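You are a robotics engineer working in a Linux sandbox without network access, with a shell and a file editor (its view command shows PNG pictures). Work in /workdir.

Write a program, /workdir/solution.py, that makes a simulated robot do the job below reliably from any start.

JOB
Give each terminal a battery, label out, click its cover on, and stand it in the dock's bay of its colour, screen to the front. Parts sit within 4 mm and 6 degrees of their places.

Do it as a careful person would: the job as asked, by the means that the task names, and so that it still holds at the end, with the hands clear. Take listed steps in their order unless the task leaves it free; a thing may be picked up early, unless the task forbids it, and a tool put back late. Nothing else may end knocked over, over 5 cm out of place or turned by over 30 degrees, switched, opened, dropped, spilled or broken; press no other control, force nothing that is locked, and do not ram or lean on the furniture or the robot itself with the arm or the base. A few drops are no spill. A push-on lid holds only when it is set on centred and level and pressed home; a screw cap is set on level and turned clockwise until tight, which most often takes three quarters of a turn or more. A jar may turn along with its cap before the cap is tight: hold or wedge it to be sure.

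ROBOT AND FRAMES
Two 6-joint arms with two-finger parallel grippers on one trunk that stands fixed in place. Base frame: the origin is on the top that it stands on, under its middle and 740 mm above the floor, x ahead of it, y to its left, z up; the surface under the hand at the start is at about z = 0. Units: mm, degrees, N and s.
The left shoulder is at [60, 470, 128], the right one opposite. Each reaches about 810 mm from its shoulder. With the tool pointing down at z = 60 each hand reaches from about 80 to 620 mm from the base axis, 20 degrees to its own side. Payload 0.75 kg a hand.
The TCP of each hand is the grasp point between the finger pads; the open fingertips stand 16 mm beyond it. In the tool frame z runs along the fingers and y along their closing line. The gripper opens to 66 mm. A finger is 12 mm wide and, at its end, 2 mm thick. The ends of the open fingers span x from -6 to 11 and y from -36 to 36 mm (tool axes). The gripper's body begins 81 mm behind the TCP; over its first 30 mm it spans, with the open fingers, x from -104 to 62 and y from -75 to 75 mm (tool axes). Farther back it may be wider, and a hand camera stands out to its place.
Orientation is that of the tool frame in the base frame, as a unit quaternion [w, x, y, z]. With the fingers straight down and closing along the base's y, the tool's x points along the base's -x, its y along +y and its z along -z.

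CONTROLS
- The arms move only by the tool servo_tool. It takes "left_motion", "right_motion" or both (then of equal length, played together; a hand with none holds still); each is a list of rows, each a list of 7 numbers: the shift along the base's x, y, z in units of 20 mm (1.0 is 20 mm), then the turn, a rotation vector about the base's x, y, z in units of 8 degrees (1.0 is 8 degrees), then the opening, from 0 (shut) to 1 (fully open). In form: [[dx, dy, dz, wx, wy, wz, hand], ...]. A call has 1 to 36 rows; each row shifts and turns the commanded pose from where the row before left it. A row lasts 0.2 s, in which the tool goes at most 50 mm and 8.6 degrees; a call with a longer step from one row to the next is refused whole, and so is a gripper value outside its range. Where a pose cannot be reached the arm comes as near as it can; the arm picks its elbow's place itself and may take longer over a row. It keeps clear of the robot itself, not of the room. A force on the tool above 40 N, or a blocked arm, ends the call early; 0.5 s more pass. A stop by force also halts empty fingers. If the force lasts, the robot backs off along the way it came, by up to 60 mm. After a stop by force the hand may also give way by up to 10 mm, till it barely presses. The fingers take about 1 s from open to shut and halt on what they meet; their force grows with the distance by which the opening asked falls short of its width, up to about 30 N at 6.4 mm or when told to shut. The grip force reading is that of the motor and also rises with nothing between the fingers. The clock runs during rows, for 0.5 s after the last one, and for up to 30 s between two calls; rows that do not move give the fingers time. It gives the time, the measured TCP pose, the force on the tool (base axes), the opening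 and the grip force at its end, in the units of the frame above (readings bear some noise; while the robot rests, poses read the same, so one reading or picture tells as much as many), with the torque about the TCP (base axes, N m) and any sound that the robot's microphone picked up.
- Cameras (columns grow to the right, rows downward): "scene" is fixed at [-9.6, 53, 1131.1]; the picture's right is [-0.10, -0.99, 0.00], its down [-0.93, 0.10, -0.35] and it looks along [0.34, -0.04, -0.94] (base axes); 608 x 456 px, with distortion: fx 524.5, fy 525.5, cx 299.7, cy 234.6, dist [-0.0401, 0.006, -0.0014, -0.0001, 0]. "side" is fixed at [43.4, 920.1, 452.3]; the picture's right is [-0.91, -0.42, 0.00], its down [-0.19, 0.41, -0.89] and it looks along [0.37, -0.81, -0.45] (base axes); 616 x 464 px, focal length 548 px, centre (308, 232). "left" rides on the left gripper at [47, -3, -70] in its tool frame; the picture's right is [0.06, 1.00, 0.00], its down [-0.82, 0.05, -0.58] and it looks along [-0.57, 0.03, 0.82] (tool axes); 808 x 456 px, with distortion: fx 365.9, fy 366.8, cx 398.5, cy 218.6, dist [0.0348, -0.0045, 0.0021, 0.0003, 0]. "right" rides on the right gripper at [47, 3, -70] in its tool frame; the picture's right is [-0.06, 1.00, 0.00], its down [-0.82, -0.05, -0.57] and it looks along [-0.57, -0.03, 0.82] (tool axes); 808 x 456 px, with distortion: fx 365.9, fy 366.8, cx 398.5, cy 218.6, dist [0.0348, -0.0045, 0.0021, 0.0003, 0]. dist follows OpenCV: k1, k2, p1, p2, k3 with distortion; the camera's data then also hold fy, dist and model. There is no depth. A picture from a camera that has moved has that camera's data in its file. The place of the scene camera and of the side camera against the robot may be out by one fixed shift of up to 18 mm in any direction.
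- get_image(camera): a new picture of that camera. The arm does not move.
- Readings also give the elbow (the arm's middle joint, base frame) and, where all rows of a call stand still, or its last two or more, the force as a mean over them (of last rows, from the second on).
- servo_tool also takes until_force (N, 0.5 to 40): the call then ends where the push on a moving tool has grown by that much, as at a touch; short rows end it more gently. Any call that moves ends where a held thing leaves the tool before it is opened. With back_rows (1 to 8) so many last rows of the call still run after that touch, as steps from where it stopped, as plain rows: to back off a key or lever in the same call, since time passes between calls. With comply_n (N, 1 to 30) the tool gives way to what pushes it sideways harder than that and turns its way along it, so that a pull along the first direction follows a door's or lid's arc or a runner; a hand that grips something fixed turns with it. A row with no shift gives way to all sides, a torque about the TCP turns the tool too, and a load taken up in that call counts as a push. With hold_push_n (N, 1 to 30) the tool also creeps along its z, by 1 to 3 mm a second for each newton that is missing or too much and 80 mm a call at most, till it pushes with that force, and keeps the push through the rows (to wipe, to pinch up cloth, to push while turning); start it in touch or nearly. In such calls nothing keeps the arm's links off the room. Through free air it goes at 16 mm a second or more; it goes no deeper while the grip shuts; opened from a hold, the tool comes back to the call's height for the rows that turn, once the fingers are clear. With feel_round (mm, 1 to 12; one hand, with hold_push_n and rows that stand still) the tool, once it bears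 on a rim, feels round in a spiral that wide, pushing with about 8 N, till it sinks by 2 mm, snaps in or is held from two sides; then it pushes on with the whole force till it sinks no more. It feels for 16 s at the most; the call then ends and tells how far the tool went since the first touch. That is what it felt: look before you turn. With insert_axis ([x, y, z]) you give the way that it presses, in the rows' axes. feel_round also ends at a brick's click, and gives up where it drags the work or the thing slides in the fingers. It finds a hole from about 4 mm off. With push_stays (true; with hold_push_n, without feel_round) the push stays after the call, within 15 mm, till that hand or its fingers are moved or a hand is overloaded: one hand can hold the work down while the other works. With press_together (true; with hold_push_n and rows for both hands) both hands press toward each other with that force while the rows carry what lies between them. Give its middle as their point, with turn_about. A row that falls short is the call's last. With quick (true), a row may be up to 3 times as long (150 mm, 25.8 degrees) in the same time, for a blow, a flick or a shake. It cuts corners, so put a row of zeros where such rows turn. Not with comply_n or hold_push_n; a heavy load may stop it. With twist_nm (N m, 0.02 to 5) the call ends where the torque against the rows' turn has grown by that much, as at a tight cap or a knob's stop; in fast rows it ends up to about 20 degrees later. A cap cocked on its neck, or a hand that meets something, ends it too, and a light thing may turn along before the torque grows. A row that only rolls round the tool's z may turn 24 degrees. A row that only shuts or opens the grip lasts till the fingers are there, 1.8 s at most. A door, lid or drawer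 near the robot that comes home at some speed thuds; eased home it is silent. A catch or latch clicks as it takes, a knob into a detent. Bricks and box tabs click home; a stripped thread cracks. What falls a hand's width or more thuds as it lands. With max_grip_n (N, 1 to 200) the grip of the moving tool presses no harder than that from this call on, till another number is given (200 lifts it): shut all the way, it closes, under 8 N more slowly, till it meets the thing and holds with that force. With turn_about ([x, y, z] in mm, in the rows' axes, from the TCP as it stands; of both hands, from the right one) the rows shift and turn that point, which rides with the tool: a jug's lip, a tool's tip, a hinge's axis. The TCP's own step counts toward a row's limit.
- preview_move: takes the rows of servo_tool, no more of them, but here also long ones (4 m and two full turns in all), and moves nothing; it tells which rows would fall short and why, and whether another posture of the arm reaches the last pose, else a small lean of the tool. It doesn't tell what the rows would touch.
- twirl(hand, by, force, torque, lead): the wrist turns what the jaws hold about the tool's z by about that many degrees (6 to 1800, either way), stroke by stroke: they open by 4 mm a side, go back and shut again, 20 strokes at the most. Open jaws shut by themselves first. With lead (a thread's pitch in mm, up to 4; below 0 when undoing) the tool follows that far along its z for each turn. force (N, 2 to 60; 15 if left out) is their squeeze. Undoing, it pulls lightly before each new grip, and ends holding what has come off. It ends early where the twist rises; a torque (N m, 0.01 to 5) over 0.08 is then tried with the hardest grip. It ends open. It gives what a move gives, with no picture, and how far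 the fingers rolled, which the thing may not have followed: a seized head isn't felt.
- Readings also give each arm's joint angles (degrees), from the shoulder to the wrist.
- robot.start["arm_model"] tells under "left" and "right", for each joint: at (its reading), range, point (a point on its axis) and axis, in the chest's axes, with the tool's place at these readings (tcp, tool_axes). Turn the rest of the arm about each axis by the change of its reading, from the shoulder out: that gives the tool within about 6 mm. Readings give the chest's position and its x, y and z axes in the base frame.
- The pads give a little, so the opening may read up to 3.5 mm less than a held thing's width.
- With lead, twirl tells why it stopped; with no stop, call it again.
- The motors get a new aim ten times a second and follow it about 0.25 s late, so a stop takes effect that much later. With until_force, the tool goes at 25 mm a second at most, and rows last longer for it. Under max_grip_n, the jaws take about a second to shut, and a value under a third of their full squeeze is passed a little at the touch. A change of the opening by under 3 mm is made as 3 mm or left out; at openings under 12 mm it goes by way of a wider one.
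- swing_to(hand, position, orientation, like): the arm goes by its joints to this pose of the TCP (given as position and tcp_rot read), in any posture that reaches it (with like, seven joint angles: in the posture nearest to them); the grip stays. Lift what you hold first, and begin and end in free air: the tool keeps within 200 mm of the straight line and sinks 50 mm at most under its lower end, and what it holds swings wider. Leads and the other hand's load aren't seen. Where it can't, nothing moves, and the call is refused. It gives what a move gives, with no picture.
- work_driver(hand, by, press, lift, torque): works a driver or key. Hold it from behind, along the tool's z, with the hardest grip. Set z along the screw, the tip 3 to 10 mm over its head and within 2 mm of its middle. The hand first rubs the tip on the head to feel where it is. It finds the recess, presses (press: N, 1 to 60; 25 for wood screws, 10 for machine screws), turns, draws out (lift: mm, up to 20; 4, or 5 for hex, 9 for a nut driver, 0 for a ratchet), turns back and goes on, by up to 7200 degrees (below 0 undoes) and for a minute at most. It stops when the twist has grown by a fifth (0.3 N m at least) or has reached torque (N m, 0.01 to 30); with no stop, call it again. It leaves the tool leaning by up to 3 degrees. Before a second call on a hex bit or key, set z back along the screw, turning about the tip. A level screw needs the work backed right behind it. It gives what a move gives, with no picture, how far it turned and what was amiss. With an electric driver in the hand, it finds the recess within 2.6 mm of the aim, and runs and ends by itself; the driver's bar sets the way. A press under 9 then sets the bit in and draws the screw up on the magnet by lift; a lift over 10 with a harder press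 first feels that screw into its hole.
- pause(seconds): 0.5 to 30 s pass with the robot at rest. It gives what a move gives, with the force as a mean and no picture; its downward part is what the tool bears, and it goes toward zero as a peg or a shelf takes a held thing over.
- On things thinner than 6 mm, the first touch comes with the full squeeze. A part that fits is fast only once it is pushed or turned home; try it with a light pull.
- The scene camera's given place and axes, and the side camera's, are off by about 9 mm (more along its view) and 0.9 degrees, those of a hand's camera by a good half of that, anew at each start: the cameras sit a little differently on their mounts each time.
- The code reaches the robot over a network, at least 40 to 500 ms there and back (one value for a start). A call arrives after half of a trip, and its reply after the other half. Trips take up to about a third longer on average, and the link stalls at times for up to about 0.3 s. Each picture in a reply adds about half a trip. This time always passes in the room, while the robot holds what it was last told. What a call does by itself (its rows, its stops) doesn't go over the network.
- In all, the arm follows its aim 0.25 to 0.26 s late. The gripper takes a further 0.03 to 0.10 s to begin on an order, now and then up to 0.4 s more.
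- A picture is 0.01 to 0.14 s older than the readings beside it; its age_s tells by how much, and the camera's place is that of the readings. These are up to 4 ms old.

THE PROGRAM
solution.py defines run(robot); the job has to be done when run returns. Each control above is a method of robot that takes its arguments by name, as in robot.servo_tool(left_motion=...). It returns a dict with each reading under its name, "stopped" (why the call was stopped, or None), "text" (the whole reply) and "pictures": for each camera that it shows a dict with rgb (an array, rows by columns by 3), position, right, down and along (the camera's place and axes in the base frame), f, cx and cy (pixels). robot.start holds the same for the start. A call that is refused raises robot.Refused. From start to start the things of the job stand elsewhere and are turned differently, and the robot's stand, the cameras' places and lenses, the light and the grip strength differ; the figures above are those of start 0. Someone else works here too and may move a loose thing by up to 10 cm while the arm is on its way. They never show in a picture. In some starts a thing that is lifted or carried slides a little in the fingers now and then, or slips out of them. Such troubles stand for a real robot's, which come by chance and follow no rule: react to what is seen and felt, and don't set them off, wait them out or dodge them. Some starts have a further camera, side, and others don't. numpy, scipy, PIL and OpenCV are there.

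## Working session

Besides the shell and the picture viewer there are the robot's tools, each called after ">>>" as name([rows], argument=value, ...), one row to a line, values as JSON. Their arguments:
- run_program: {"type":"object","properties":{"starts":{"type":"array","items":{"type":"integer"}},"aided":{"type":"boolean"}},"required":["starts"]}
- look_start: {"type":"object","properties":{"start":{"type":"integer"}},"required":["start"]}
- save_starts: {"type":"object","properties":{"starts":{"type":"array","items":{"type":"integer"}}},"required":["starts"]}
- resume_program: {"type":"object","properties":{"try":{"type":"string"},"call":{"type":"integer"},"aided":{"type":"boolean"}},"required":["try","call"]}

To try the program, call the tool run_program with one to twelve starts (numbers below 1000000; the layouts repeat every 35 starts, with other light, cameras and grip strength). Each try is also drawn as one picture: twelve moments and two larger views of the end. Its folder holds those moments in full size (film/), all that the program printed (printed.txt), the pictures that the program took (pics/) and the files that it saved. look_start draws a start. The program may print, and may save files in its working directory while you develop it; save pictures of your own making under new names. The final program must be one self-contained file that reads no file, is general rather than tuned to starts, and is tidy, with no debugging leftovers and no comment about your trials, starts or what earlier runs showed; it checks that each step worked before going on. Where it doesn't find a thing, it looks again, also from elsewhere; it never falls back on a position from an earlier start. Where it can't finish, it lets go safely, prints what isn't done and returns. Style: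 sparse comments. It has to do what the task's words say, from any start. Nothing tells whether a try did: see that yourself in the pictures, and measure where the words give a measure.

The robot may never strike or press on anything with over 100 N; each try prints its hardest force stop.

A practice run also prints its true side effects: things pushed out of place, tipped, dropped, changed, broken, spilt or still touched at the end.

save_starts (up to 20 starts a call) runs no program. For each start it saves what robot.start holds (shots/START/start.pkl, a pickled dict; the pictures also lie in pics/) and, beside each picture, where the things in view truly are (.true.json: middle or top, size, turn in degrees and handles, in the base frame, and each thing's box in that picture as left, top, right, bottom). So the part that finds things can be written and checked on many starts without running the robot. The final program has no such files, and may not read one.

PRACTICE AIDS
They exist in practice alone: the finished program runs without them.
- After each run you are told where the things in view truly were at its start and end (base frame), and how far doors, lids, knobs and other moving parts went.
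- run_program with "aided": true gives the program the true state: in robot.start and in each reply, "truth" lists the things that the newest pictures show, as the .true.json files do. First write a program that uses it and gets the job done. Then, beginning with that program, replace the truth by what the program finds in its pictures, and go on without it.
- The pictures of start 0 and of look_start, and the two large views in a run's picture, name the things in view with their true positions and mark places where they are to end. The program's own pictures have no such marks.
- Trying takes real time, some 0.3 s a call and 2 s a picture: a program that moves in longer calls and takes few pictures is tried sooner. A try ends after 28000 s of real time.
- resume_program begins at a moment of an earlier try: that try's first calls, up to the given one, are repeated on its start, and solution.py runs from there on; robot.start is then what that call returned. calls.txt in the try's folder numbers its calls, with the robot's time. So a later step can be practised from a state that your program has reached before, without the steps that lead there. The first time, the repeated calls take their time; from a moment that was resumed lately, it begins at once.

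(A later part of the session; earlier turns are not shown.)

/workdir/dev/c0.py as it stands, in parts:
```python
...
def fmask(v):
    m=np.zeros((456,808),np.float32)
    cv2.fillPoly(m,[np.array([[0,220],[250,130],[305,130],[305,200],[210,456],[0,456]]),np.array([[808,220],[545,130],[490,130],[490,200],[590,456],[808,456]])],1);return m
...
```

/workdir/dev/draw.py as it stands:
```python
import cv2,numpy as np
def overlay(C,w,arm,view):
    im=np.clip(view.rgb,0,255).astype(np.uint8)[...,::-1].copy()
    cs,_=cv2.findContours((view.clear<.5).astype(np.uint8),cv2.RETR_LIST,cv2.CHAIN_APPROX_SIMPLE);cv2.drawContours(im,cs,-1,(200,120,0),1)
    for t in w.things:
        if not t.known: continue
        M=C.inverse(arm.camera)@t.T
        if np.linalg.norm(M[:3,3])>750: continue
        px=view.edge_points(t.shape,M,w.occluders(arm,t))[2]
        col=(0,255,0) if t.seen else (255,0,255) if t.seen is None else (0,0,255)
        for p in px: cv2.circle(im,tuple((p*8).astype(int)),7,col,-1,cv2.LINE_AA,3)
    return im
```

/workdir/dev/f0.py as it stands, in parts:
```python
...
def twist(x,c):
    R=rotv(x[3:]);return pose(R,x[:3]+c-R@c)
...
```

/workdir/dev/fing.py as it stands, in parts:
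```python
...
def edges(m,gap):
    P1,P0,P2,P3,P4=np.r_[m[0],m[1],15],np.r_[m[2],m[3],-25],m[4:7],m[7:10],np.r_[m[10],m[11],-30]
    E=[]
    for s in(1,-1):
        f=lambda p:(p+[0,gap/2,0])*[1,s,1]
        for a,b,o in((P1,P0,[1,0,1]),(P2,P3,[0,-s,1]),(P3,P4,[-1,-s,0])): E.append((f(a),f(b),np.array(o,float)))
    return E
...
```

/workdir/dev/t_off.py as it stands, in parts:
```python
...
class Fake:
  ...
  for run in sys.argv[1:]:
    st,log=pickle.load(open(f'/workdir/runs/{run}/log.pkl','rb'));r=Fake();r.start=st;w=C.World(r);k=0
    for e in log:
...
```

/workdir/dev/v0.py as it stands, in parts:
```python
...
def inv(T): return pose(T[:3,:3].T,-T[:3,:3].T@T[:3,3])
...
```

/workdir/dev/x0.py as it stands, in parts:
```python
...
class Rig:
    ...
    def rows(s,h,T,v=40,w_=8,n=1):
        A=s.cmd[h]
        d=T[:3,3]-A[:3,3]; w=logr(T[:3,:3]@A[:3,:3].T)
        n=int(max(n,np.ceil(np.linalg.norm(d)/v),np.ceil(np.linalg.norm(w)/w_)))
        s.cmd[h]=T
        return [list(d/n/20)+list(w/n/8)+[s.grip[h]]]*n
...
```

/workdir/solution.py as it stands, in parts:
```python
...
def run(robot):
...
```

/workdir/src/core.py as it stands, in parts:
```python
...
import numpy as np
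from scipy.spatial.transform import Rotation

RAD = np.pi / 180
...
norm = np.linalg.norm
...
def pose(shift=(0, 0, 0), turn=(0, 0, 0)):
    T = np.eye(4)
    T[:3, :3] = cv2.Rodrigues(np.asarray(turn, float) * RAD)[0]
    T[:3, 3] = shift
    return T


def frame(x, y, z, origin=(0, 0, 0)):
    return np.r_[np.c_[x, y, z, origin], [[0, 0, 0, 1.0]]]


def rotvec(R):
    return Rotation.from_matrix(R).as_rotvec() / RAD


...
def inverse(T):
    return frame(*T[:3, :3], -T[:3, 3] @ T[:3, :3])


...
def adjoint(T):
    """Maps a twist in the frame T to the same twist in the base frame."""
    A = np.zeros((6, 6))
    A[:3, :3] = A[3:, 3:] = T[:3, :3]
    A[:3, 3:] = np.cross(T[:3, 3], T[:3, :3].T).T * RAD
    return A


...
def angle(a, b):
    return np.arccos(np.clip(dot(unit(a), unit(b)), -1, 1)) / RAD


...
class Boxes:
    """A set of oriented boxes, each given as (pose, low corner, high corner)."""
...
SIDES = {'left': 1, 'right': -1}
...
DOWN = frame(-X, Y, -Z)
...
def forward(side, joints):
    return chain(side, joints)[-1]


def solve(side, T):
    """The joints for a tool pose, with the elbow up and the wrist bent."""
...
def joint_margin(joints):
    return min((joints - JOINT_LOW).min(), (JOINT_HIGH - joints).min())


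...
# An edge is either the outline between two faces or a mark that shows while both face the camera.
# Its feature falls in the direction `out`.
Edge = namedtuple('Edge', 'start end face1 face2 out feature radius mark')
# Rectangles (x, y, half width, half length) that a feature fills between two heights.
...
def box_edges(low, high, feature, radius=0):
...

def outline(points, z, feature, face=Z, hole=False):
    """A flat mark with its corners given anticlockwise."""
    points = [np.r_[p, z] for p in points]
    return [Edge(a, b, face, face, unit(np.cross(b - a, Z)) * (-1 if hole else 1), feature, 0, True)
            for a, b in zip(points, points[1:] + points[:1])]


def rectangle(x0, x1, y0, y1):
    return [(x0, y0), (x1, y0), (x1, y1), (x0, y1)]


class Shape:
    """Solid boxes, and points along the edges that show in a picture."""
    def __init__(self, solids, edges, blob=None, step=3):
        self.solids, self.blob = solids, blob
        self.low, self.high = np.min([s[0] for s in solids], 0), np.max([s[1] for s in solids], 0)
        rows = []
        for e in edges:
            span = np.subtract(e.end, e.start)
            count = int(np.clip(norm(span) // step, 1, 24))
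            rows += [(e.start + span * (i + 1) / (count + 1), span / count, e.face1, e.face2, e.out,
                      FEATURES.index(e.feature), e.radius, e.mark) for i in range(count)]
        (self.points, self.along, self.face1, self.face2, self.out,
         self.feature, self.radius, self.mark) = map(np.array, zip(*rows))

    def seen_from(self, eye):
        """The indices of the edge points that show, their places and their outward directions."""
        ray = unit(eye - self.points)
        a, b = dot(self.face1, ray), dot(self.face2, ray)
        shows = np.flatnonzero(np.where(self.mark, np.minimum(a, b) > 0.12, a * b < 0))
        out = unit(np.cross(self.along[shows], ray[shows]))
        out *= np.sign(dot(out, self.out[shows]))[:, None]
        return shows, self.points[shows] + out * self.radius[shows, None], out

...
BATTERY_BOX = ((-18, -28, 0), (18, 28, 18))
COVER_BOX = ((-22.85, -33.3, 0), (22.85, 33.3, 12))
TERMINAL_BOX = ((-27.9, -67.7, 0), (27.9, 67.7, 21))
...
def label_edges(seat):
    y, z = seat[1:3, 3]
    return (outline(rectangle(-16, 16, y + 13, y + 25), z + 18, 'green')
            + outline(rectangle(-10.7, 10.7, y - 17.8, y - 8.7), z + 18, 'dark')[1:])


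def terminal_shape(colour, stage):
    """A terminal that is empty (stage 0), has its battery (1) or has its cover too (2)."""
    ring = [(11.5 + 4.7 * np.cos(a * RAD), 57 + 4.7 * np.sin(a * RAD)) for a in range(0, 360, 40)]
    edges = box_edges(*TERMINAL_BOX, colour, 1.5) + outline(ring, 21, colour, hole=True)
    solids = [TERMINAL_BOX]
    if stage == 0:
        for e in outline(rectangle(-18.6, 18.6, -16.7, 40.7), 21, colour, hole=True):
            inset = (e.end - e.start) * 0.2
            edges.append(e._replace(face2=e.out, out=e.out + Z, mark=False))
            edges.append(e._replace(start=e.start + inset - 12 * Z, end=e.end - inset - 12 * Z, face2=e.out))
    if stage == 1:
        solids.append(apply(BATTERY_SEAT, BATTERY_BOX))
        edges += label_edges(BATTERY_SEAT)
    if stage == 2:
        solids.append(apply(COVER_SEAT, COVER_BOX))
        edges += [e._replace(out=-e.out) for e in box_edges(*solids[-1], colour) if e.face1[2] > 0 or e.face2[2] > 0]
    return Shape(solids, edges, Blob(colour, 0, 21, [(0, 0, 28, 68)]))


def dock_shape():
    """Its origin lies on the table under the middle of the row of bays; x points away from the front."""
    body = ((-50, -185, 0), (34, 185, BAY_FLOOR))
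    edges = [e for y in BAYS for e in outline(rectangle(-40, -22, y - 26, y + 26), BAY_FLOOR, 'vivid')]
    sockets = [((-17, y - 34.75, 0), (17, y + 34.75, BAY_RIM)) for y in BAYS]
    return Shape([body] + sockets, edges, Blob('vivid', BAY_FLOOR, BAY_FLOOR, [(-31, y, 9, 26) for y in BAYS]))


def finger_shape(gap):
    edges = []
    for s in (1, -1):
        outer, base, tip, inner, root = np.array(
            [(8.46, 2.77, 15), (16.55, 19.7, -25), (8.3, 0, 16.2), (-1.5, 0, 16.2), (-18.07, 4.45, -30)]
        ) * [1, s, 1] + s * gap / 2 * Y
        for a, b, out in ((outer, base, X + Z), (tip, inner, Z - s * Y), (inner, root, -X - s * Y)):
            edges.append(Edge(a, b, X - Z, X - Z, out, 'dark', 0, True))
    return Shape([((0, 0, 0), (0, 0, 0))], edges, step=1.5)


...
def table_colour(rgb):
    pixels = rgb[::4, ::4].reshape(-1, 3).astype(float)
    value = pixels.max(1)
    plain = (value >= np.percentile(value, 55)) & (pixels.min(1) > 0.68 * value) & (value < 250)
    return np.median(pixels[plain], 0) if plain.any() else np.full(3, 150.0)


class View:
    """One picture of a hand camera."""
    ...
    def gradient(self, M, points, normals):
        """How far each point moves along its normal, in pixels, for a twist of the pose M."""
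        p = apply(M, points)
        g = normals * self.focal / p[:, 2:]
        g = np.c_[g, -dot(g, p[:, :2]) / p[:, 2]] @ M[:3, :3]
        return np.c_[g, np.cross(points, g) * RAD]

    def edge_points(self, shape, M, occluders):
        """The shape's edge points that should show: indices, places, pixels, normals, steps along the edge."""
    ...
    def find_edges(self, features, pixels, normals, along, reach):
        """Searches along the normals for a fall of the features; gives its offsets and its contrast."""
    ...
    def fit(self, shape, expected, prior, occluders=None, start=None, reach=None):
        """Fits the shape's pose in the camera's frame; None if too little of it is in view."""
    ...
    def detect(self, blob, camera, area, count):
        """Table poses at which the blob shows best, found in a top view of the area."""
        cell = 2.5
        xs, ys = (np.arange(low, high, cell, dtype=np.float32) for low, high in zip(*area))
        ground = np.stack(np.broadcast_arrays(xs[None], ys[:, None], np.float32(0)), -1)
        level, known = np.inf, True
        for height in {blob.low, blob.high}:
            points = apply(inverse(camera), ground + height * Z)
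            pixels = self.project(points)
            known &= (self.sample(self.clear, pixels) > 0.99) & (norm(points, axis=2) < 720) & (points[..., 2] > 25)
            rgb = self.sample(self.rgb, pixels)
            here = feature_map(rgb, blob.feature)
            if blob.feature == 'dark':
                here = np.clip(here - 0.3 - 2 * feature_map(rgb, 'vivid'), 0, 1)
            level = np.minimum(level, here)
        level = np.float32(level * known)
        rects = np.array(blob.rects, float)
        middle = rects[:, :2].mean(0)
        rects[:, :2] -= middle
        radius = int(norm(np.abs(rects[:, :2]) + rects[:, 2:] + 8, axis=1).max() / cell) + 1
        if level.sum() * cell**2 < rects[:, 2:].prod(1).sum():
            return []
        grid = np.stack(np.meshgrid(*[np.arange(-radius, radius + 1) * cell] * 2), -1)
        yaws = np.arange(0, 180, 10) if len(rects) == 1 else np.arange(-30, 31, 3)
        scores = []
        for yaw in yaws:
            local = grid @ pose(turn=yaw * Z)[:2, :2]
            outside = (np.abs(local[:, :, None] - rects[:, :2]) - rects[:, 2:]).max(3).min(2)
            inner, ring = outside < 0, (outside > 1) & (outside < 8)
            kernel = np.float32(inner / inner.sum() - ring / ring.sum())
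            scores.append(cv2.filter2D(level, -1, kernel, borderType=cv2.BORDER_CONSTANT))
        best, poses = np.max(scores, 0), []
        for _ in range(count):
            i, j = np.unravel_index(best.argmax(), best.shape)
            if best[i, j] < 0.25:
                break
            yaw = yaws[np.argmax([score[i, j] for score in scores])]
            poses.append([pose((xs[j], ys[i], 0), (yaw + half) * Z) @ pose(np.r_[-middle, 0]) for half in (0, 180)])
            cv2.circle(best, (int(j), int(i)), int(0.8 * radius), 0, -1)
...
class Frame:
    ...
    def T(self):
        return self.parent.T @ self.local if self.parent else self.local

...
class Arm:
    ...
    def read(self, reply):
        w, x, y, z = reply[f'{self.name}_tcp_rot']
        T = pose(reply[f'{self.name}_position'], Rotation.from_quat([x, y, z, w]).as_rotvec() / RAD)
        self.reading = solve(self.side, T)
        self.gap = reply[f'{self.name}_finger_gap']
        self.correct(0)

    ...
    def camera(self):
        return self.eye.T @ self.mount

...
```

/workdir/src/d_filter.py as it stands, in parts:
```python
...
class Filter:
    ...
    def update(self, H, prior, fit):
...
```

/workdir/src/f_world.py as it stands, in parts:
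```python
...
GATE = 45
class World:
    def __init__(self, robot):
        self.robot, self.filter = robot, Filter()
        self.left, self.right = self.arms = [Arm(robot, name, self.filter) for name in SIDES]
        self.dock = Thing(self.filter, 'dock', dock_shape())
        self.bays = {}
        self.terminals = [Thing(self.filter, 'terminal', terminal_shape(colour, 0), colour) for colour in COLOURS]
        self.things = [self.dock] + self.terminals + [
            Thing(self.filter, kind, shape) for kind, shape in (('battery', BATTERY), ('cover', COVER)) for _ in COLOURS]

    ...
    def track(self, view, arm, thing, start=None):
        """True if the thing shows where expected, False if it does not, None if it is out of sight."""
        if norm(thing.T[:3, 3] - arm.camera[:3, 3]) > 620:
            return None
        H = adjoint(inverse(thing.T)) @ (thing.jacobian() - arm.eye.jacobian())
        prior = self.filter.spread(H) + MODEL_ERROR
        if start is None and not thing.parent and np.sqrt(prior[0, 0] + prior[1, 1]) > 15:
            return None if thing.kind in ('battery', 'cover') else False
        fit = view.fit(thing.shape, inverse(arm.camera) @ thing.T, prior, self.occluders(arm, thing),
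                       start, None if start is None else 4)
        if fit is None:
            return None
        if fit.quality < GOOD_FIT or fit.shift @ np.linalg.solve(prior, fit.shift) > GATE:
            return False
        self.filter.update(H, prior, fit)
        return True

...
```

View /workdir/tmp/m.png

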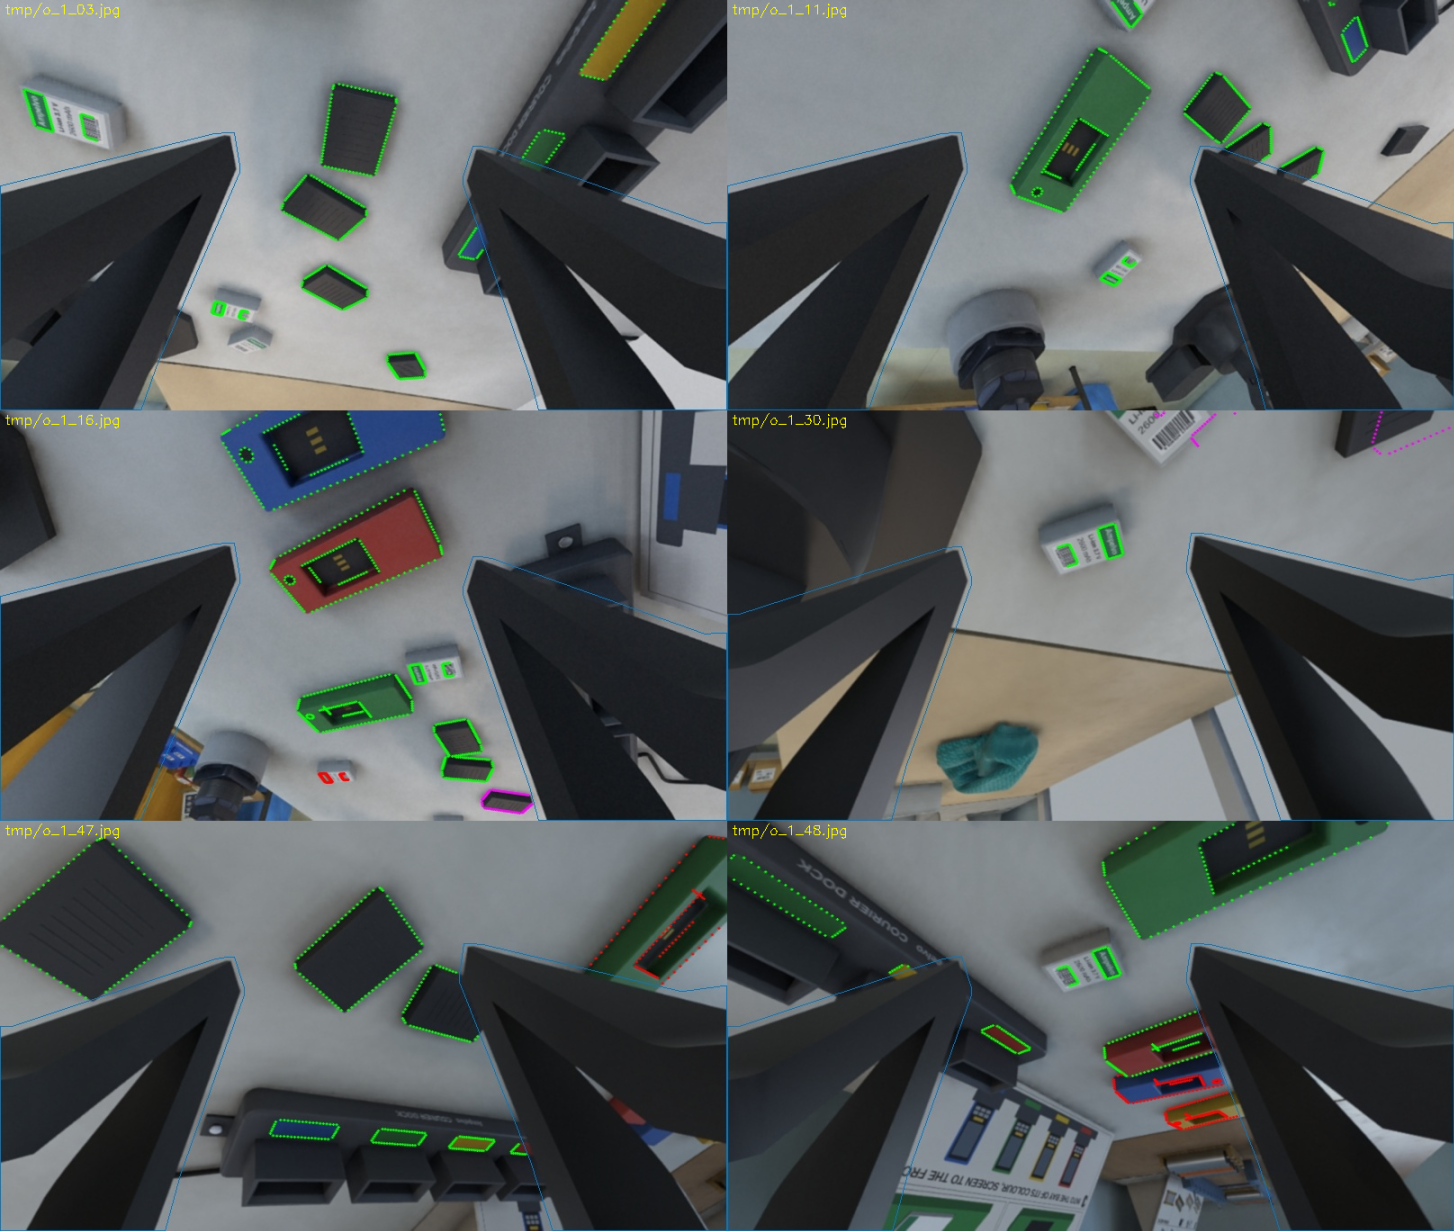

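```bash
cd /workdir/dev; cat > /tmp/q.py <<'E'
import sys;sys.path[:0]=['/workdir/src','/workdir/dev']
from t_off import *
import f0
from scipy.optimize import least_squares
np.set_printoptions(precision=2)
def tq(q):
    a1=np.radians(q[1]);f=np.radians(q[1]+q[2]-90);T=C.forward(1,q);az=np.radians(q[0]);rad=np.array([np.cos(az),np.sin(az),0])
    el=59.55*np.cos(a1)+300*np.sin(a1);fo=300*np.cos(f);to=T[:3,2]@rad*100
    return np.array([0,(el*2+fo*1.3+to*.8)/1000,(fo*1.3+to*.8)/400,0,to/100,0])
for run in('007_start0','007_start1','007_start7'):
  V=pickle.load(open(f'/workdir/tmp/{run}bb.pkl','rb'))
  for h,s in C.SIDES.items():
    mount=C.pose((47.2,-2.9*s,-69.5),(90-3.45*s)*C.Z)@C.pose(turn=-35.11*C.X)
    D=[(C.solve(s,v['cam'].T@C.inverse(mount)),v['fit']['Tc'],v['fit']['H']) for v in V if v['h']==h and v.get('fit') and np.mean(np.abs(v['fit']['r'])<1.5)>.8]
    for use in(0,1):
        def res(x,raw=False):
            o=[]
            for q,Tc,H in D:
                P=C.forward(s,q+x[:6]+use*x[12:18]*tq(q))@C.pose(x[6:9],x[9:12])@mount
                e=np.r_[Tc[:3,3]-P[:3,3],C.rotvec(Tc[:3,:3]@P[:3,:3].T)]
                S=np.linalg.inv(H+1e-6*np.eye(6))+np.diag([1,1,1,.04,.04,.04])
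                o.append(e if raw else np.linalg.solve(np.linalg.cholesky(S),e))
            return np.array(o) if raw else np.r_[np.ravel(o),x/np.r_[[3]*6,4,4,4,.4,.4,.4,[2]*6]]
        x=least_squares(res,np.zeros(18)).x
        print(run[-1],h[0],len(D),x[:12],x[12:][[1,2,4]] if use else '',1.48*np.median(np.abs(res(x,1)),0))
E
python3 /tmp/q.py
```

```text
0 l 22 [-0.14 -1.42  1.74 -2.23 -3.64 -1.53  4.61  3.09 -4.61 -0.04 -1.07 -0.03]  [1.75 1.49 1.39 0.16 0.23 0.15]
0 l 22 [-0.12 -1.83  1.86 -2.23 -3.53 -1.51  4.5   3.   -4.06 -0.07 -1.05 -0.03] [ 0.61 -0.07 -0.48] [1.07 1.56 1.32 0.16 0.17 0.15]
0 r 26 [-1.01 -1.25  1.03  3.43 -1.05  0.5   0.23  0.1   2.53  0.47 -0.42  0.01]  [1.08 1.15 0.89 0.23 0.29 0.09]
0 r 26 [-1.   -1.74  1.32  3.42 -1.04  0.51  0.01  0.18  3.38  0.51 -0.35  0.01] [ 0.51 -0.2   0.16] [0.57 1.14 0.73 0.14 0.19 0.09]
1 l 27 [-1.48 -0.91  1.13  2.55 -2.86  1.4   0.76  1.16  4.04 -0.49 -0.03  0.02]  [1.09 1.73 0.72 0.18 0.16 0.15]
1 l 27 [-1.46 -0.98  2.54  2.51 -2.93  1.44  0.71  1.25  3.29 -0.53 -0.01  0.03] [ 0.23 -1.36 -0.74] [1.13 1.44 0.55 0.14 0.2  0.12]
1 r 25 [ 0.24  0.31  0.09  0.14 -0.81  0.65 -0.59  3.13 -1.83 -0.07 -0.53  0.01]  [0.66 0.56 0.64 0.13 0.11 0.11]
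1 r 25 [ 0.24  0.18  0.06  0.14 -0.81  0.65 -0.6   3.12 -1.95 -0.06 -0.52  0.01] [ 0.18  0.08 -0.4 ] [0.56 0.68 0.4  0.15 0.14 0.11]
7 l 26 [-0.67  0.48  0.08  1.68 -0.48  0.95 -0.33  1.13 -2.79  0.47 -0.26  0.02]  [1.44 0.78 0.64 0.18 0.15 0.17]
7 l 26 [-0.67  0.57  0.19  1.67 -0.5   0.96 -0.34  1.11 -3.21  0.47 -0.26  0.02] [-0.07 -0.08 -0.24] [1.28 0.67 0.7  0.16 0.13 0.17]
7 r 25 [ 0.53 -0.92  1.57  0.16 -3.04  2.    2.96 -0.04 -4.15  0.5  -0.24  0.04]  [1.51 1.1  1.01 0.18 0.29 0.1 ]
7 r 25 [ 0.53 -1.68  1.02  0.15 -3.08  2.    2.67 -0.05 -3.4   0.51 -0.15  0.04] [ 0.8   0.82 -0.65] [0.54 0.99 0.5  0.17 0.17 0.12]
```

```bash
cd /workdir/dev; cat > t_model.py <<'E'
import sys;sys.path[:0]=['/workdir/src','/workdir/dev']
from t_off import *
import f0
np.set_printoptions(precision=2)
init=C.Shape.__init__
def ini(s,solids,edges,blob=None,step=3):
    init(s,solids,edges,blob,step);s.eid=np.concatenate([[i]*int(np.clip(np.linalg.norm(np.subtract(e.end,e.start))//step,1,24)) for i,e in enumerate(edges)]);s.edges=edges
C.Shape.__init__=ini
BAT=C.Shape([C.BATTERY_BOX],C.label_edges(C.pose()),step=1.5);COV=C.Shape([C.COVER_BOX],C.box_edges(*C.COVER_BOX,'dark',.5));DOCK=C.dock_shape()
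def params(kind,S,idx):
    # name -> displacement of each point
    P=S.points[idx];e=S.eid[idx];o=S.out[idx];sg=np.sign;Z=C.Z;m=lambda k:k[:,None]*1.
    if kind=='cover': return {'cw':sg(P[:,:1])*C.X,'cl':sg(P[:,1:2])*C.Y,'ch':m(P[:,2]>6)*Z}
    if kind=='battery': return {'bandw':m((e==1)|(e==3))*o,'band0':m(e==0)*C.Y,'band1':m(e==2)*C.Y,'barR':m(e==4)*C.X,'bar1':m(e==5)*C.Y,'barL':m(e==6)*C.X,'labz':m(e>=0)*Z}
    if kind=='dock': return {'pw':m(e%2==1)*o,'pl':m(e%2==0)*o,'pz':m(e>=0)*Z,'pitch':(np.array(C.BAYS)[e//4]/90)[:,None]*C.Y}
    b=m(e<12);d=m((e>=12)&(e<21));w=e>=21;oo=o*[1,1,0];rim=m(w&(e%2==1));fl=m(w&(e%2==0))
    return {'tw':b*sg(P[:,:1])*C.X,'tl':b*sg(P[:,1:2])*C.Y,'th':b*m(P[:,2]>9)*Z,'dx':d*C.X,'dy':d*C.Y,'dr':-d*o,'rimw':-rim*oo*C.X,'riml':-rim*oo*C.Y,'rimy':rim*C.Y,'flw':-fl*oo*C.X,'fll':-fl*oo*C.Y,'fly':fl*C.Y,'flz':fl*Z}
for run in('007_start0','007_start1','007_start7'):
    V=[v for v in pickle.load(open(f'/workdir/tmp/{run}bb.pkl','rb')) if v.get('fit') and np.mean(np.abs(v['fit']['r'])<1.5)>.8]
    st,log=pickle.load(open(f'/workdir/runs/{run}/log.pkl','rb'));r=Fake();r.start=st;w=C.World(r)
    TH=[]
    for t in V[0]['truth'][:12]:
        k=t['name'].split()[1];k={'pack':'battery'}.get(k,k)
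        TH.append((k,C.terminal_shape(t['name'].split()[0],0) if k=='terminal' else BAT if k=='battery' else COV,C.pose([*t['centre'][:2],0],[0,0,t['yaw']])))
    VS=[]
    for v in V:
        c=v['cam'];view=C.View(dict(rgb=c.rgb,f=c.f[0],fy=c.f[1],cx=c.c[0],cy=c.c[1],dist=c.k),C.table_colour(c.rgb));view.clear=1-f0.fmask(v);VS.append(view)
    dk=[]
    for v,view in zip(V,VS):
        if len(dk)>2: break
        for o in view.detect(DOCK.blob,v['fit']['Tc'],((300,-150),(600,150)),1):
            f=view.fit(DOCK,C.inverse(v['fit']['Tc'])@o[0],np.diag(C.ON_TABLE**2),reach=12)
            if f and f.quality>.9 and f.covariance[1,1]<1: dk.append(C.twist(o[0]@C.pose(f.shift[:3],f.shift[3:])))
    d=np.median(dk,0);TH.append(('dock',DOCK,C.pose([d[0],d[1],0],[0,0,d[5]])));print(np.array(dk)[:,[0,1,5]].ravel())
    names={};rows=[]
    for iv,(v,view) in enumerate(zip(V,VS)):
        Tc=v['fit']['Tc']
        for k,(kind,S,T) in enumerate(TH):
            M=C.inverse(Tc)@T
            if np.linalg.norm(M[:3,3])>330: continue
            occ=C.Boxes([(C.inverse(Tc)@T2,l,h) for j,(_,S2,T2) in enumerate(TH) if j!=k for l,h in S2.solids])
            idx,P,px,n,al=view.edge_points(S,M,occ)
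            if len(idx)<10: continue
            off,con=view.find_edges(S.feature[idx],px,n,al,4);J=view.gradient(M,P,n);ok=con>.3
            cols={('view',iv,j):c for j,c in enumerate((-J@C.adjoint(C.inverse(M))).T)}
            cols.update({('obj',k,j):J[:,j] for j in(0,1,5)});cols.update({a:(J[:,:3]*b).sum(1) for a,b in params(kind,S,idx).items()})
            if 'bias' in sys.argv: cols['px_'+kind]=np.ones(len(idx))
            rows.append(([names.setdefault(a,len(names)) for a in cols],np.array(list(cols.values())).T[ok],off[ok],np.minimum(np.linalg.norm(al,axis=1)/4,1)[ok]))
    sg=np.array([(1 if a[2]<3 else .3) if a[0]=='view' else (3 if a[1]==12 else .3) if a[0]=='obj' else 2 for a in names]);x=np.zeros(len(sg))
    for it in range(8):
        H=np.diag(sg**-2.);b=np.zeros(len(sg));rr=[]
        for i,J,off,wt in rows:
            r=off-J@x[i];ww=wt/(1+(r/max(.7,4*.6**it))**2)**2;H[np.ix_(i,i)]+=J.T@(J*ww[:,None]);b[i]+=J.T@(ww*off);rr.append(r)
        x=np.linalg.solve(H,b)
    print(run,'res %.2f'%np.median(np.abs(np.concatenate(rr))),' '.join('%s %.2f'%(a,x[names[a]]) for a in sorted(a for a in names if isinstance(a,str))))
E
python3 t_model.py; python3 t_model.py bias | grep res
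```

```text
Traceback (most recent call last):
  File "/workdir/dev/t_model.py", line 27, in <module>
    c=v['cam'];view=C.View(dict(rgb=c.rgb,f=c.f[0],fy=c.f[1],cx=c.c[0],cy=c.c[1],dist=c.k),C.table_colour(c.rgb));view.clear=1-f0.fmask(v);VS.append(view)
                                                                                                                               ^^^^^^^^
AttributeError: module 'f0' has no attribute 'fmask'
Traceback (most recent call last):
  File "/workdir/dev/t_model.py", line 27, in <module>
    c=v['cam'];view=C.View(dict(rgb=c.rgb,f=c.f[0],fy=c.f[1],cx=c.c[0],cy=c.c[1],dist=c.k),C.table_colour(c.rgb));view.clear=1-f0.fmask(v);VS.append(view)
                                                                                                                               ^^^^^^^^
AttributeError: module 'f0' has no attribute 'fmask'
```

```bash
cd /workdir/dev; sed -i 's/^import f0/import c0 as f0/' t_model.py; python3 t_model.py; python3 t_model.py bias | grep res
```

```text
[495.13 -12.55   0.08 495.48 -11.95   0.11 495.04 -13.02   0.  ]
007_start0 res 0.12 band0 -0.11 band1 -0.31 bandw -0.20 bar1 -0.52 barL -0.56 barR -0.52 ch -0.30 cl 0.06 cw -0.02 dr -0.24 dx 0.45 dy -0.11 fll -1.79 flw -2.07 fly 0.29 flz -0.01 labz 0.10 pitch 0.10 pl 0.30 pw 0.24 pz -0.04 riml 0.16 rimw 0.37 rimy 0.26 th 0.04 tl -0.06 tw -0.07
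[495.88 -13.91  -0.32 494.9  -12.53   0.01 494.43 -13.1   -0.16]
007_start1 res 0.11 band0 -0.01 band1 -0.12 bandw -0.13 bar1 -0.43 barL -0.69 barR -0.53 ch -0.61 cl 0.07 cw 0.01 dr -0.20 dx 0.44 dy 0.00 fll -1.86 flw -1.96 fly 0.13 flz -0.01 labz 0.36 pitch -0.19 pl 0.06 pw 0.10 pz -0.14 riml 0.16 rimw 0.45 rimy -0.05 th 0.10 tl -0.00 tw 0.02
[493.74  37.72  -0.08 493.94  37.46  -0.22 494.45  36.61  -0.26]
007_start7 res 0.12 band0 -0.05 band1 -0.39 bandw -0.24 bar1 -0.59 barL -0.70 barR -0.62 ch -0.70 cl 0.04 cw 0.00 dr -0.29 dx 0.55 dy -0.15 fll -1.75 flw -2.03 fly 0.28 flz -0.16 labz -0.15 pitch -0.08 pl 0.17 pw 0.26 pz -0.47 riml 0.42 rimw 0.47 rimy -0.36 th 0.06 tl -0.00 tw 0.06
007_start0 res 0.12 band0 -0.16 band1 -0.25 bandw -0.14 bar1 -0.47 barL -0.62 barR -0.47 ch -0.28 cl 0.07 cw -0.00 dr -0.23 dx 0.45 dy -0.11 fll -1.78 flw -2.07 fly 0.29 flz -0.00 labz 0.10 pitch 0.10 pl 0.27 pw 0.20 px_battery -0.09 px_cover -0.03 px_dock 0.04 px_terminal 0.01 pz -0.03 riml 0.17 rimw 0.38 rimy 0.26 th 0.04 tl -0.07 tw -0.08
007_start1 res 0.11 band0 -0.05 band1 -0.10 bandw -0.10 bar1 -0.41 barL -0.72 barR -0.50 ch -0.59 cl 0.07 cw 0.01 dr -0.28 dx 0.43 dy 0.02 fll -1.93 flw -2.02 fly 0.13 flz -0.02 labz 0.38 pitch -0.22 pl -0.07 pw -0.04 px_battery -0.04 px_cover -0.01 px_dock 0.19 px_terminal -0.13 pz -0.10 riml 0.09 rimw 0.36 rimy -0.06 th 0.17 tl 0.06 tw 0.08
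007_start7 res 0.11 band0 -0.14 band1 -0.29 bandw -0.15 bar1 -0.50 barL -0.79 barR -0.54 ch -0.61 cl 0.11 cw 0.08 dr -0.27 dx 0.55 dy -0.15 fll -1.73 flw -2.01 fly 0.28 flz -0.14 labz -0.11 pitch -0.08 pl -0.07 pw 0.02 px_battery -0.15 px_cover -0.13 px_dock 0.33 px_terminal 0.04 pz -0.45 riml 0.43 rimw 0.50 rimy -0.36 th 0.04 tl -0.02 tw 0.05
```

```bash
cd /workdir/src; python3 - <<'E'
import re
def sub(f,a,b):
    s=open(f).read();assert s.count(a)==1,(f,a,s.count(a));open(f,'w').write(s.replace(a,b))
f='b_models.py'
sub(f,'''# Its feature falls in the direction `out`.
Edge = namedtuple('Edge', 'start end face1 face2 out feature radius mark')''','''# Its feature falls in the direction `out`; `steep` is how squarely the first face has to be seen.
Edge = namedtuple('Edge', 'start end face1 face2 out feature radius mark steep', defaults=(0, True, -1))''')
sub(f,"def outline(points, z, feature, face=Z, hole=False):","def outline(points, z, feature, face=Z, hole=False, steep=0.25):")
sub(f,"feature, 0, True)\n            for a, b","feature, steep=steep)\n            for a, b")
sub(f,"e.radius, e.mark) for","e.radius, e.mark, e.steep) for")
sub(f,"self.radius, self.mark) =","self.radius, self.mark, self.steep) =")
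sub(f,"np.where(self.mark, np.minimum(a, b) > 0.12, a * b < 0))","np.where(self.mark, np.minimum(a, b) > 0, a * b < 0) & (a > self.steep))")
sub(f,"rectangle(-16, 16, y + 13, y + 25)","rectangle(-15.85, 15.85, y + 12.9, y + 24.8)")
sub(f,"rectangle(-10.7, 10.7, y - 17.8, y - 8.7)","rectangle(-11.35, 10.15, y - 17.8, y - 9.2)")
sub(f,"(11.5 + 4.7 * np.cos(a * RAD), 57 + 4.7 * np.sin(a * RAD))","(12 + 4.45 * np.cos(a * RAD), 57 + 4.45 * np.sin(a * RAD))")
sub(f,'''        for e in outline(rectangle(-18.6, 18.6, -16.7, 40.7), 21, colour, hole=True):
            inset = (e.end - e.start) * 0.2
            edges.append(e._replace(face2=e.out, out=e.out + Z, mark=False))
            edges.append(e._replace(start=e.start + inset - 12 * Z, end=e.end - inset - 12 * Z, face2=e.out))
''','''        for e in outline(rectangle(-19, 19, -17, 41), 21, colour, hole=True, steep=0.55):
            edges.append(shortened(e)._replace(face2=e.out + 0.3 * Z, out=e.out + Z, mark=False))
        for e in outline(rectangle(-16.6, 16.6, -14.9, 38.9), 9, colour, hole=True, steep=0.55):
            edges.append(shortened(e)._replace(face2=e.out + 0.1 * Z))
''')
sub(f,'''def rectangle(''','''def shortened(edge):
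    inset = 0.18 * (edge.end - edge.start)
    return edge._replace(start=edge.start + inset, end=edge.end - inset)


def rectangle(''')
sub(f,"out, 'dark', 0, True))","out, 'dark'))")
sub(f,"COVER_BOX = ((-22.85, -33.3, 0), (22.85, 33.3, 12))","COVER_BOX = ((-22.85, -33.35, 0), (22.85, 33.35, 11.6))")
f='c_vision.py'
sub(f,"        cell = 2.5\n","        rects = np.array(blob.rects, float)\n        cell = max(2.5, rects[:, 2].min() / 6)\n")
sub(f,'''        level = np.float32(level * known)
        rects = np.array(blob.rects, float)
''','''        level = np.float32(level * known)
''')
sub(f,'''        if level.sum() * cell**2 < rects[:, 2:].prod(1).sum():
            return []
''','''        if level.sum() * cell**2 < rects[:, 2:].prod(1).sum():
            return []
        x, y, width, height = cv2.boundingRect(np.uint8(level > 0.1))
        level, xs, ys = level[y:y + height, x:x + width], xs[x:], ys[y:]
''')
sub(f,"scores.append(cv2.filter2D(level, -1, kernel, borderType=cv2.BORDER_CONSTANT))","scores.append(fftconvolve(level, kernel, 'same'))")
sub('a_geometry.py',"from scipy.spatial","from scipy.signal import fftconvolve\nfrom scipy.spatial")
f='f_world.py'
sub(f,'''        if norm(thing.T[:3, 3] - arm.camera[:3, 3]) > 620:
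            return None
''','''        ray = arm.camera[:3, 3] - thing.T[:3, 3]
        if norm(ray) > 620:
            return None
''')
sub(f,'''> GATE:
            return False
''','''> GATE:
            return False if thing.parent or norm(ray) < 450 and angle(ray, Z) < 58 else None
''')
E
cat [a-f]_*.py > core.py; cd ../dev; python3 t_off.py 007_start{0,7} | cut -c1-120
```

```text
0 l 1.5s    + +   ++   - - 12/0 - 11/0 - - - 12/1 11/0 - -
1 l 1.3s  +++ .   ..   12/180 12/1 11/0 - 10/0 - - - 11/1 9/0 - -
2 l 1.0s  ..+ +   ++   12/180 13/1 11/0 - 9/0 - - - 10/1 9/0 - -
3 l 1.0s  +.+ .   ..   11/0 12/1 10/0 - 9/0 - - - 10/1 9/0 - -
4 l 0.9s ++.+ .   +.   11/0 13/1 10/0 - 8/0 - - - 10/1 8/1 - -
5 l 0.7s +++++.   ..   11/0 12/1 10/0 11/1 8/0 - - - 10/1 8/1 - -
6 l 0.4s ++.++.   ..   11/1 12/1 10/0 11/1 7/1 - - - 8/1 7/1 - -
7 l 0.7s ++..+.   ..   11/0 12/1 10/0 11/1 7/1 - - - 9/1 7/1 - -
8 l 0.2s ..+...   ..   11/0 12/1 10/0 11/1 7/1 - - - 8/1 7/1 - -
9 l 0.5s +++.+.   ..   11/0 12/1 10/0 11/1 7/1 - - - 9/1 8/1 - -
10 l 0.4s +..+..   ..   11/1 12/1 10/0 11/1 7/1 - - - 8/1 7/1 - -
11 l 0.4s ...+..   ++   11/1 12/1 10/0 11/1 7/1 - - - 9/1 7/1 - -
12 miss ['battery', 'battery', 'battery', 'cover', 'cover']
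13 miss ['battery', 'battery', 'battery', 'cover', 'cover']
14 miss ['battery', 'battery', 'battery', 'cover', 'cover']
15 miss ['battery', 'battery', 'battery', 'cover', 'cover']
16 miss ['battery', 'battery', 'battery', 'cover', 'cover']
17 miss ['battery', 'battery', 'battery', 'cover', 'cover']
18 miss ['battery', 'battery', 'battery', 'cover', 'cover']
19 miss ['battery', 'battery', 'battery', 'cover', 'cover']
20 miss ['battery', 'battery', 'battery', 'cover', 'cover']
21 miss ['battery', 'battery', 'battery', 'cover', 'cover']
22 miss ['battery', 'battery', 'battery', 'cover', 'cover']
23 l 0.3s ..+.+.   ..   12/1 13/1 10/0 12/1 8/1 - - - 9/1 8/1 - -
24 miss ['battery', 'battery', 'battery', 'cover', 'cover']
25 miss ['battery', 'battery', 'battery', 'cover', 'cover']
26 miss ['battery', 'battery', 'battery', 'cover', 'cover']
27 miss ['battery', 'battery', 'battery', 'cover', 'cover']
28 miss ['battery', 'battery', 'battery', 'cover', 'cover']
29 miss ['battery', 'battery', 'battery', 'cover', 'cover']
30 miss ['battery', 'battery', 'battery', 'cover', 'cover']
31 miss ['dock', 'red terminal', 'green terminal', 'blue terminal', 'battery', 'battery', 'battery', 'cover']
32 miss ['dock', 'red terminal', 'green terminal', 'blue terminal', 'battery', 'battery', 'battery', 'cover']
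33 miss ['dock', 'red terminal', 'battery', 'battery', 'battery', 'cover']
34 miss ['battery', 'battery', 'cover']
35 r 0.1s .......  ...  12/1 13/1 11/0 12/1 8/1 367/89 - - 9/1 8/1 5/1 -
36 miss ['battery', 'battery', 'cover']
37 miss ['battery', 'battery', 'cover']
38 miss ['battery', 'battery', 'cover']
39 miss ['battery', 'battery', 'cover', 'cover']
40 miss ['battery', 'battery', 'cover']
41 miss ['battery', 'battery', 'cover']
42 miss ['battery', 'battery', 'cover']
43 miss ['battery', 'battery', 'cover']
44 miss ['battery', 'battery', 'cover']
45 miss ['battery', 'battery', 'cover']
46 miss ['battery', 'battery', 'cover']
47 r 0.1s .......  ...  12/1 13/1 10/0 12/1 7/1 371/89 - - 9/1 7/1 5/1 -
48 miss ['battery', 'battery', 'cover']
49 miss ['battery', 'cover']
50 miss ['battery', 'cover']
51 miss ['battery', 'cover']
52 miss ['battery', 'cover']
53 miss ['battery', 'cover']
54 miss ['battery', 'cover']
55 miss ['battery', 'cover']
56 miss ['battery', 'battery', 'cover']
57 miss ['battery', 'battery', 'cover']
58 miss ['cover']
59 r 0.2s ++.+.+...++.+ 12/0 13/1 10/0 12/1 7/1 373/89 147/169 7/0 9/1 7/1 5/1 462/41
{'blue': 135, 'green': 45, 'yellow': -45, 'red': -135} [442.  -15.4   0.   -2.1  -0.  179.4]
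[array([ 0.4, -0.3, -0. , -2.5, -3.2, -0. ]), array([-2.2, -1. ,  0.8,  3.9, -1.2,  0.2])] [array([ 1.9,  3.9, -1.7, -0.
0 l 1.4s  +  +         8/1 - - 8/1 - - - - - - - -
1 l 1.3s  +  +         7/1 - - 8/1 - - - - - - - -
2 l 1.3s  .  .    +    7/1 - - 8/1 - - - - 10/0 - - -
3 l 0.9s  . +.    +    7/1 - 8/1 8/1 - - - - 10/0 - - -
4 l 1.1s  + .+    .    8/1 - 8/1 8/1 - - - - 10/0 - - -
5 l 1.0s ++ ++    .    7/1 - 7/1 7/1 - - - - 9/0 - - -
6 l 0.5s +. ..    ++   7/1 - 7/1 7/1 - - - - 9/0 13/1 - -
7 l 0.4s +. ..+   ..   7/1 - 7/1 7/1 9/0 - - - 9/0 13/1 - -
8 l 0.5s +. ...   ..   7/1 - 7/1 7/1 9/0 - - - 9/0 13/1 - -
9 l 0.7s ++ +++   ..   7/1 - 7/1 7/1 9/0 - - - 10/0 13/1 - -
10 l 0.7s ++ +++   ..   6/1 - 6/1 6/1 7/0 - - - 8/0 11/0 - -
11 l 0.7s +x +++   ..   6/1 - 6/1 6/1 7/0 - - - 8/0 11/0 - -
12 miss ['battery', 'battery', 'battery', 'cover', 'cover']
13 miss ['battery', 'battery', 'battery', 'cover', 'cover']
14 miss ['battery', 'battery', 'battery', 'cover', 'cover']
15 miss ['battery', 'battery', 'battery', 'cover', 'cover']
16 miss ['battery', 'battery', 'battery', 'cover', 'cover']
17 miss ['battery', 'battery', 'battery', 'cover', 'cover']
18 miss ['battery', 'battery', 'battery', 'cover', 'cover']
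19 miss ['battery', 'battery', 'battery', 'cover', 'cover']
20 miss ['battery', 'battery', 'battery', 'cover', 'cover']
21 miss ['battery', 'battery', 'battery', 'cover', 'cover']
22 miss ['battery', 'battery', 'battery', 'cover', 'cover']
23 l 0.7s +++.+.   ..   6/1 5/1 6/1 6/1 7/0 - - - 8/0 11/0 - -
24 miss ['battery', 'battery', 'battery', 'cover', 'cover']
25 miss ['battery', 'battery', 'battery', 'cover', 'cover']
26 miss ['battery', 'battery', 'cover', 'cover']
27 miss ['battery', 'battery', 'cover', 'cover']
28 miss ['battery', 'battery', 'cover', 'cover']
29 miss ['battery', 'battery', 'cover', 'cover']
30 miss ['dock', 'battery', 'battery', 'cover', 'cover']
31 miss ['dock', 'red terminal', 'green terminal', 'blue terminal', 'battery', 'battery', 'cover', 'cover']
32 miss ['dock', 'red terminal', 'green terminal', 'blue terminal', 'battery', 'battery', 'cover', 'cover']
33 miss ['dock', 'green terminal', 'battery', 'battery', 'cover', 'cover']
34 miss ['dock', 'red terminal', 'green terminal', 'blue terminal', 'battery', 'cover', 'cover']
35 r 0.4s x..x.... ..   6/1 5/1 6/1 6/1 7/0 8/1 11/2 - 7/0 11/0 - -
36 miss ['dock', 'red terminal', 'green terminal', 'blue terminal', 'battery', 'cover', 'cover']
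37 miss ['dock', 'red terminal', 'yellow terminal', 'battery', 'cover', 'cover']
38 miss ['battery', 'cover', 'cover']
39 miss ['battery', 'battery', 'cover', 'cover']
40 miss ['battery', 'cover', 'cover']
41 miss ['battery', 'cover', 'cover']
42 miss ['battery', 'cover', 'cover']
43 miss ['battery', 'cover', 'cover']
44 miss ['battery', 'cover', 'cover']
45 miss ['battery', 'cover', 'cover']
46 miss ['battery', 'cover', 'cover']
47 r 0.2s .......+ .+   5/1 5/1 5/1 5/1 6/0 7/1 10/0 - 7/0 10/0 - -
48 miss ['battery', 'cover', 'cover']
49 miss ['battery', 'cover', 'cover']
50 miss ['battery', 'cover', 'cover']
51 miss ['battery', 'cover', 'cover']
52 miss ['battery', 'cover', 'cover']
53 miss ['battery', 'cover', 'cover']
54 miss ['cover', 'cover']
55 miss ['green terminal', 'battery', 'battery', 'cover', 'cover']
56 miss ['cover', 'cover']
57 miss ['green terminal', 'cover', 'cover']
58 miss ['cover', 'cover']
59 r 0.1s ...........   5/1 4/1 5/1 5/1 6/0 7/1 9/0 148/110 6/0 9/0 - -
{'blue': 135, 'green': 45, 'yellow': -45, 'red': -135} [ 437.7   43.2   -0.3    1.8   -0.  -179.5]
[array([-0. ,  0.1,  0.1,  1.8, -0.2,  1.1]), array([ 0.3,  0. , -0.1,  0.4, -2.6,  2. ])] [array([-0.1,  1.2, -0.6,  0.
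```

```bash
cd /workdir/dev; cat > /tmp/q.py <<'E'
import sys;sys.path[:0]=['/workdir/src','/workdir/dev']
from core import *
np.set_printoptions(precision=0,suppress=True,linewidth=200)
def recv(t):
    c,s=np.cos(t*RAD),np.sin(t*RAD);z=c*Z-s*Y;x=c*Y+s*Z;return frame(x,np.cross(z,x),z,(0,50,10.5))
def ok(side,T):
    q=solve(side,T);return q if joint_margin(q)>0 and q[4]>25 and q[2]>35 else None
for tilt in(20,30):
  G=recv(tilt)
  for dx in(340,500):
   for y in(10,45,135,175):
    T=frame(Y,Z,X,(dx-10.5,y,92+40))@G;print(tilt,dx,y,solve(1,T),end='; ')
   print()
G=recv(25);qd=solve(1,frame(Y,Z,X,(490,90,132))@G)
for flip in(0,180):
    gv=pose((0,-8,19),(90+flip)*Z)@DOWN
    out=[]
    for x,y,z,yaw,lean,roll in product((200,260),(-60,0,60),(150,220),range(-60,91,15),range(-45,46,15),range(0,360,30)):
        T=pose((x,y,z),yaw*Z)@pose(turn=lean*X)@frame(-X,Z,Y)@pose(turn=180*Y)@pose(turn=roll*Z)
        a=ok(1,T@G)
        if a is None: continue
        b=ok(-1,T@gv)
        if b is None: continue
        out.append((np.abs(a-qd)[3:].max()+.3*np.abs(b[3:]-[0,70,0]).max(),(x,y,z,yaw,lean,roll),a,b))
    out.sort(key=lambda o:o[0]);print(flip,len(out),qd,gv[:3,0])
    for o in out[:4]+[o for o in out if abs(o[1][3])<=15][:4]: print('%.0f'%o[0],*o[1:])
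E
python3 /tmp/q.py
```

```text
20 340 10 [-79.  28.  85.  75.  72.  72.]; 20 340 45 [-78.  22.  95.  77.  71.  68.]; 20 340 135 [-75.   8. 116.  81.  67.  61.]; 20 340 175 [-73.   1. 125.  83.  65.  59.]; 
20 500 10 [-61.  39.  66.  75.  58.  85.]; 20 500 45 [-59.  32.  77.  78.  56.  80.]; 20 500 135 [-53.  19.  99.  87.  49.  70.]; 20 500 175 [-49.  14. 107.  92.  46.  66.]; 
30 340 10 [-77.  26.  81.  64.  70.  81.]; 30 340 45 [-76.  20.  91.  65.  68.  78.]; 30 340 135 [-72.   5. 113.  69.  62.  72.]; 30 340 175 [-70.  -1. 121.  70.  60.  71.]; 
30 500 10 [-60.  39.  59.  60.  60.  98.]; 30 500 45 [-58.  32.  71.  63.  56.  94.]; 30 500 135 [-51.  18.  94.  69.  47.  87.]; 30 500 175 [-48.  13. 102.  72.  43.  85.]; 
0 4902 [-56.  25.  86.  74.  51.  82.] [-0. -1.  0.]
39 (260, 60, 220, 60, 0, 0) [-81.  -4. 109.  70.  49.  92.] [ 47.  54.  45.  88. 103. -99.]
40 (260, 0, 150, 60, 0, 0) [-82.  11. 104.  78.  47.  78.] [  43.   49.   69.   82.  105. -119.]
40 (200, 60, 220, 60, 0, 0) [-91.  -5. 110.  70.  58.  87.] [  52.   43.   65.   87.   98. -108.]
41 (260, 60, 150, 60, 0, 0) [-81.   1. 117.  82.  45.  74.] [  47.   59.   49.   86.  102. -108.]
83 (200, -60, 150, 15, 0, 60) [-92.  19. 107. 114.  43. 112.] [ 45.  14. 135. 116.  75. 147.]
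87 (200, -60, 150, 15, 0, 90) [-95.  28. 108. 126.  60. 124.] [ 44.  14. 135. 116.  75. 118.]
88 (200, 0, 220, 15, 0, 90) [-96.  10. 120. 122.  58. 131.] [ 52.   9. 122. 116.  63. 133.]
88 (200, 0, 150, 15, 0, 60) [-93.  10. 121. 118.  45. 105.] [ 52.  20. 125. 122.  70. 150.]
180 4834 [-56.  25.  86.  74.  51.  82.] [0. 1. 0.]
26 (260, -60, 150, 60, 0, 0) [-83.  21.  88.  73.  49.  85.] [ 38.  42.  83.  77. 108.  53.]
28 (260, 0, 150, 60, 0, 0) [-82.  11. 104.  78.  47.  78.] [ 43.  49.  69.  82. 105.  61.]
29 (200, -60, 150, 60, 0, 0) [-91.  21.  89.  73.  56.  82.] [ 42.  35.  96.  78. 103.  47.]
31 (200, 0, 150, 60, 0, 0) [-91.  11. 105.  76.  55.  76.] [ 48.  41.  84.  83. 100.  54.]
71 (260, 0, 220, 15, 0, 60) [-83.   2. 115. 113.  32. 119.] [ 45.  15. 113. 109.  67. -12.]
74 (200, -60, 150, 15, 0, 60) [-92.  19. 107. 114.  43. 112.] [ 45.  14. 135. 116.  75. -33.]
75 (200, 60, 220, 15, 0, 60) [-93.  -9. 128. 106.  41. 122.] [ 58.  16. 111. 119.  58. -16.]
76 (260, -60, 220, 15, 0, 60) [-84.  13. 101. 106.  31. 126.] [ 37.   9. 122. 105.  74. -14.]
```

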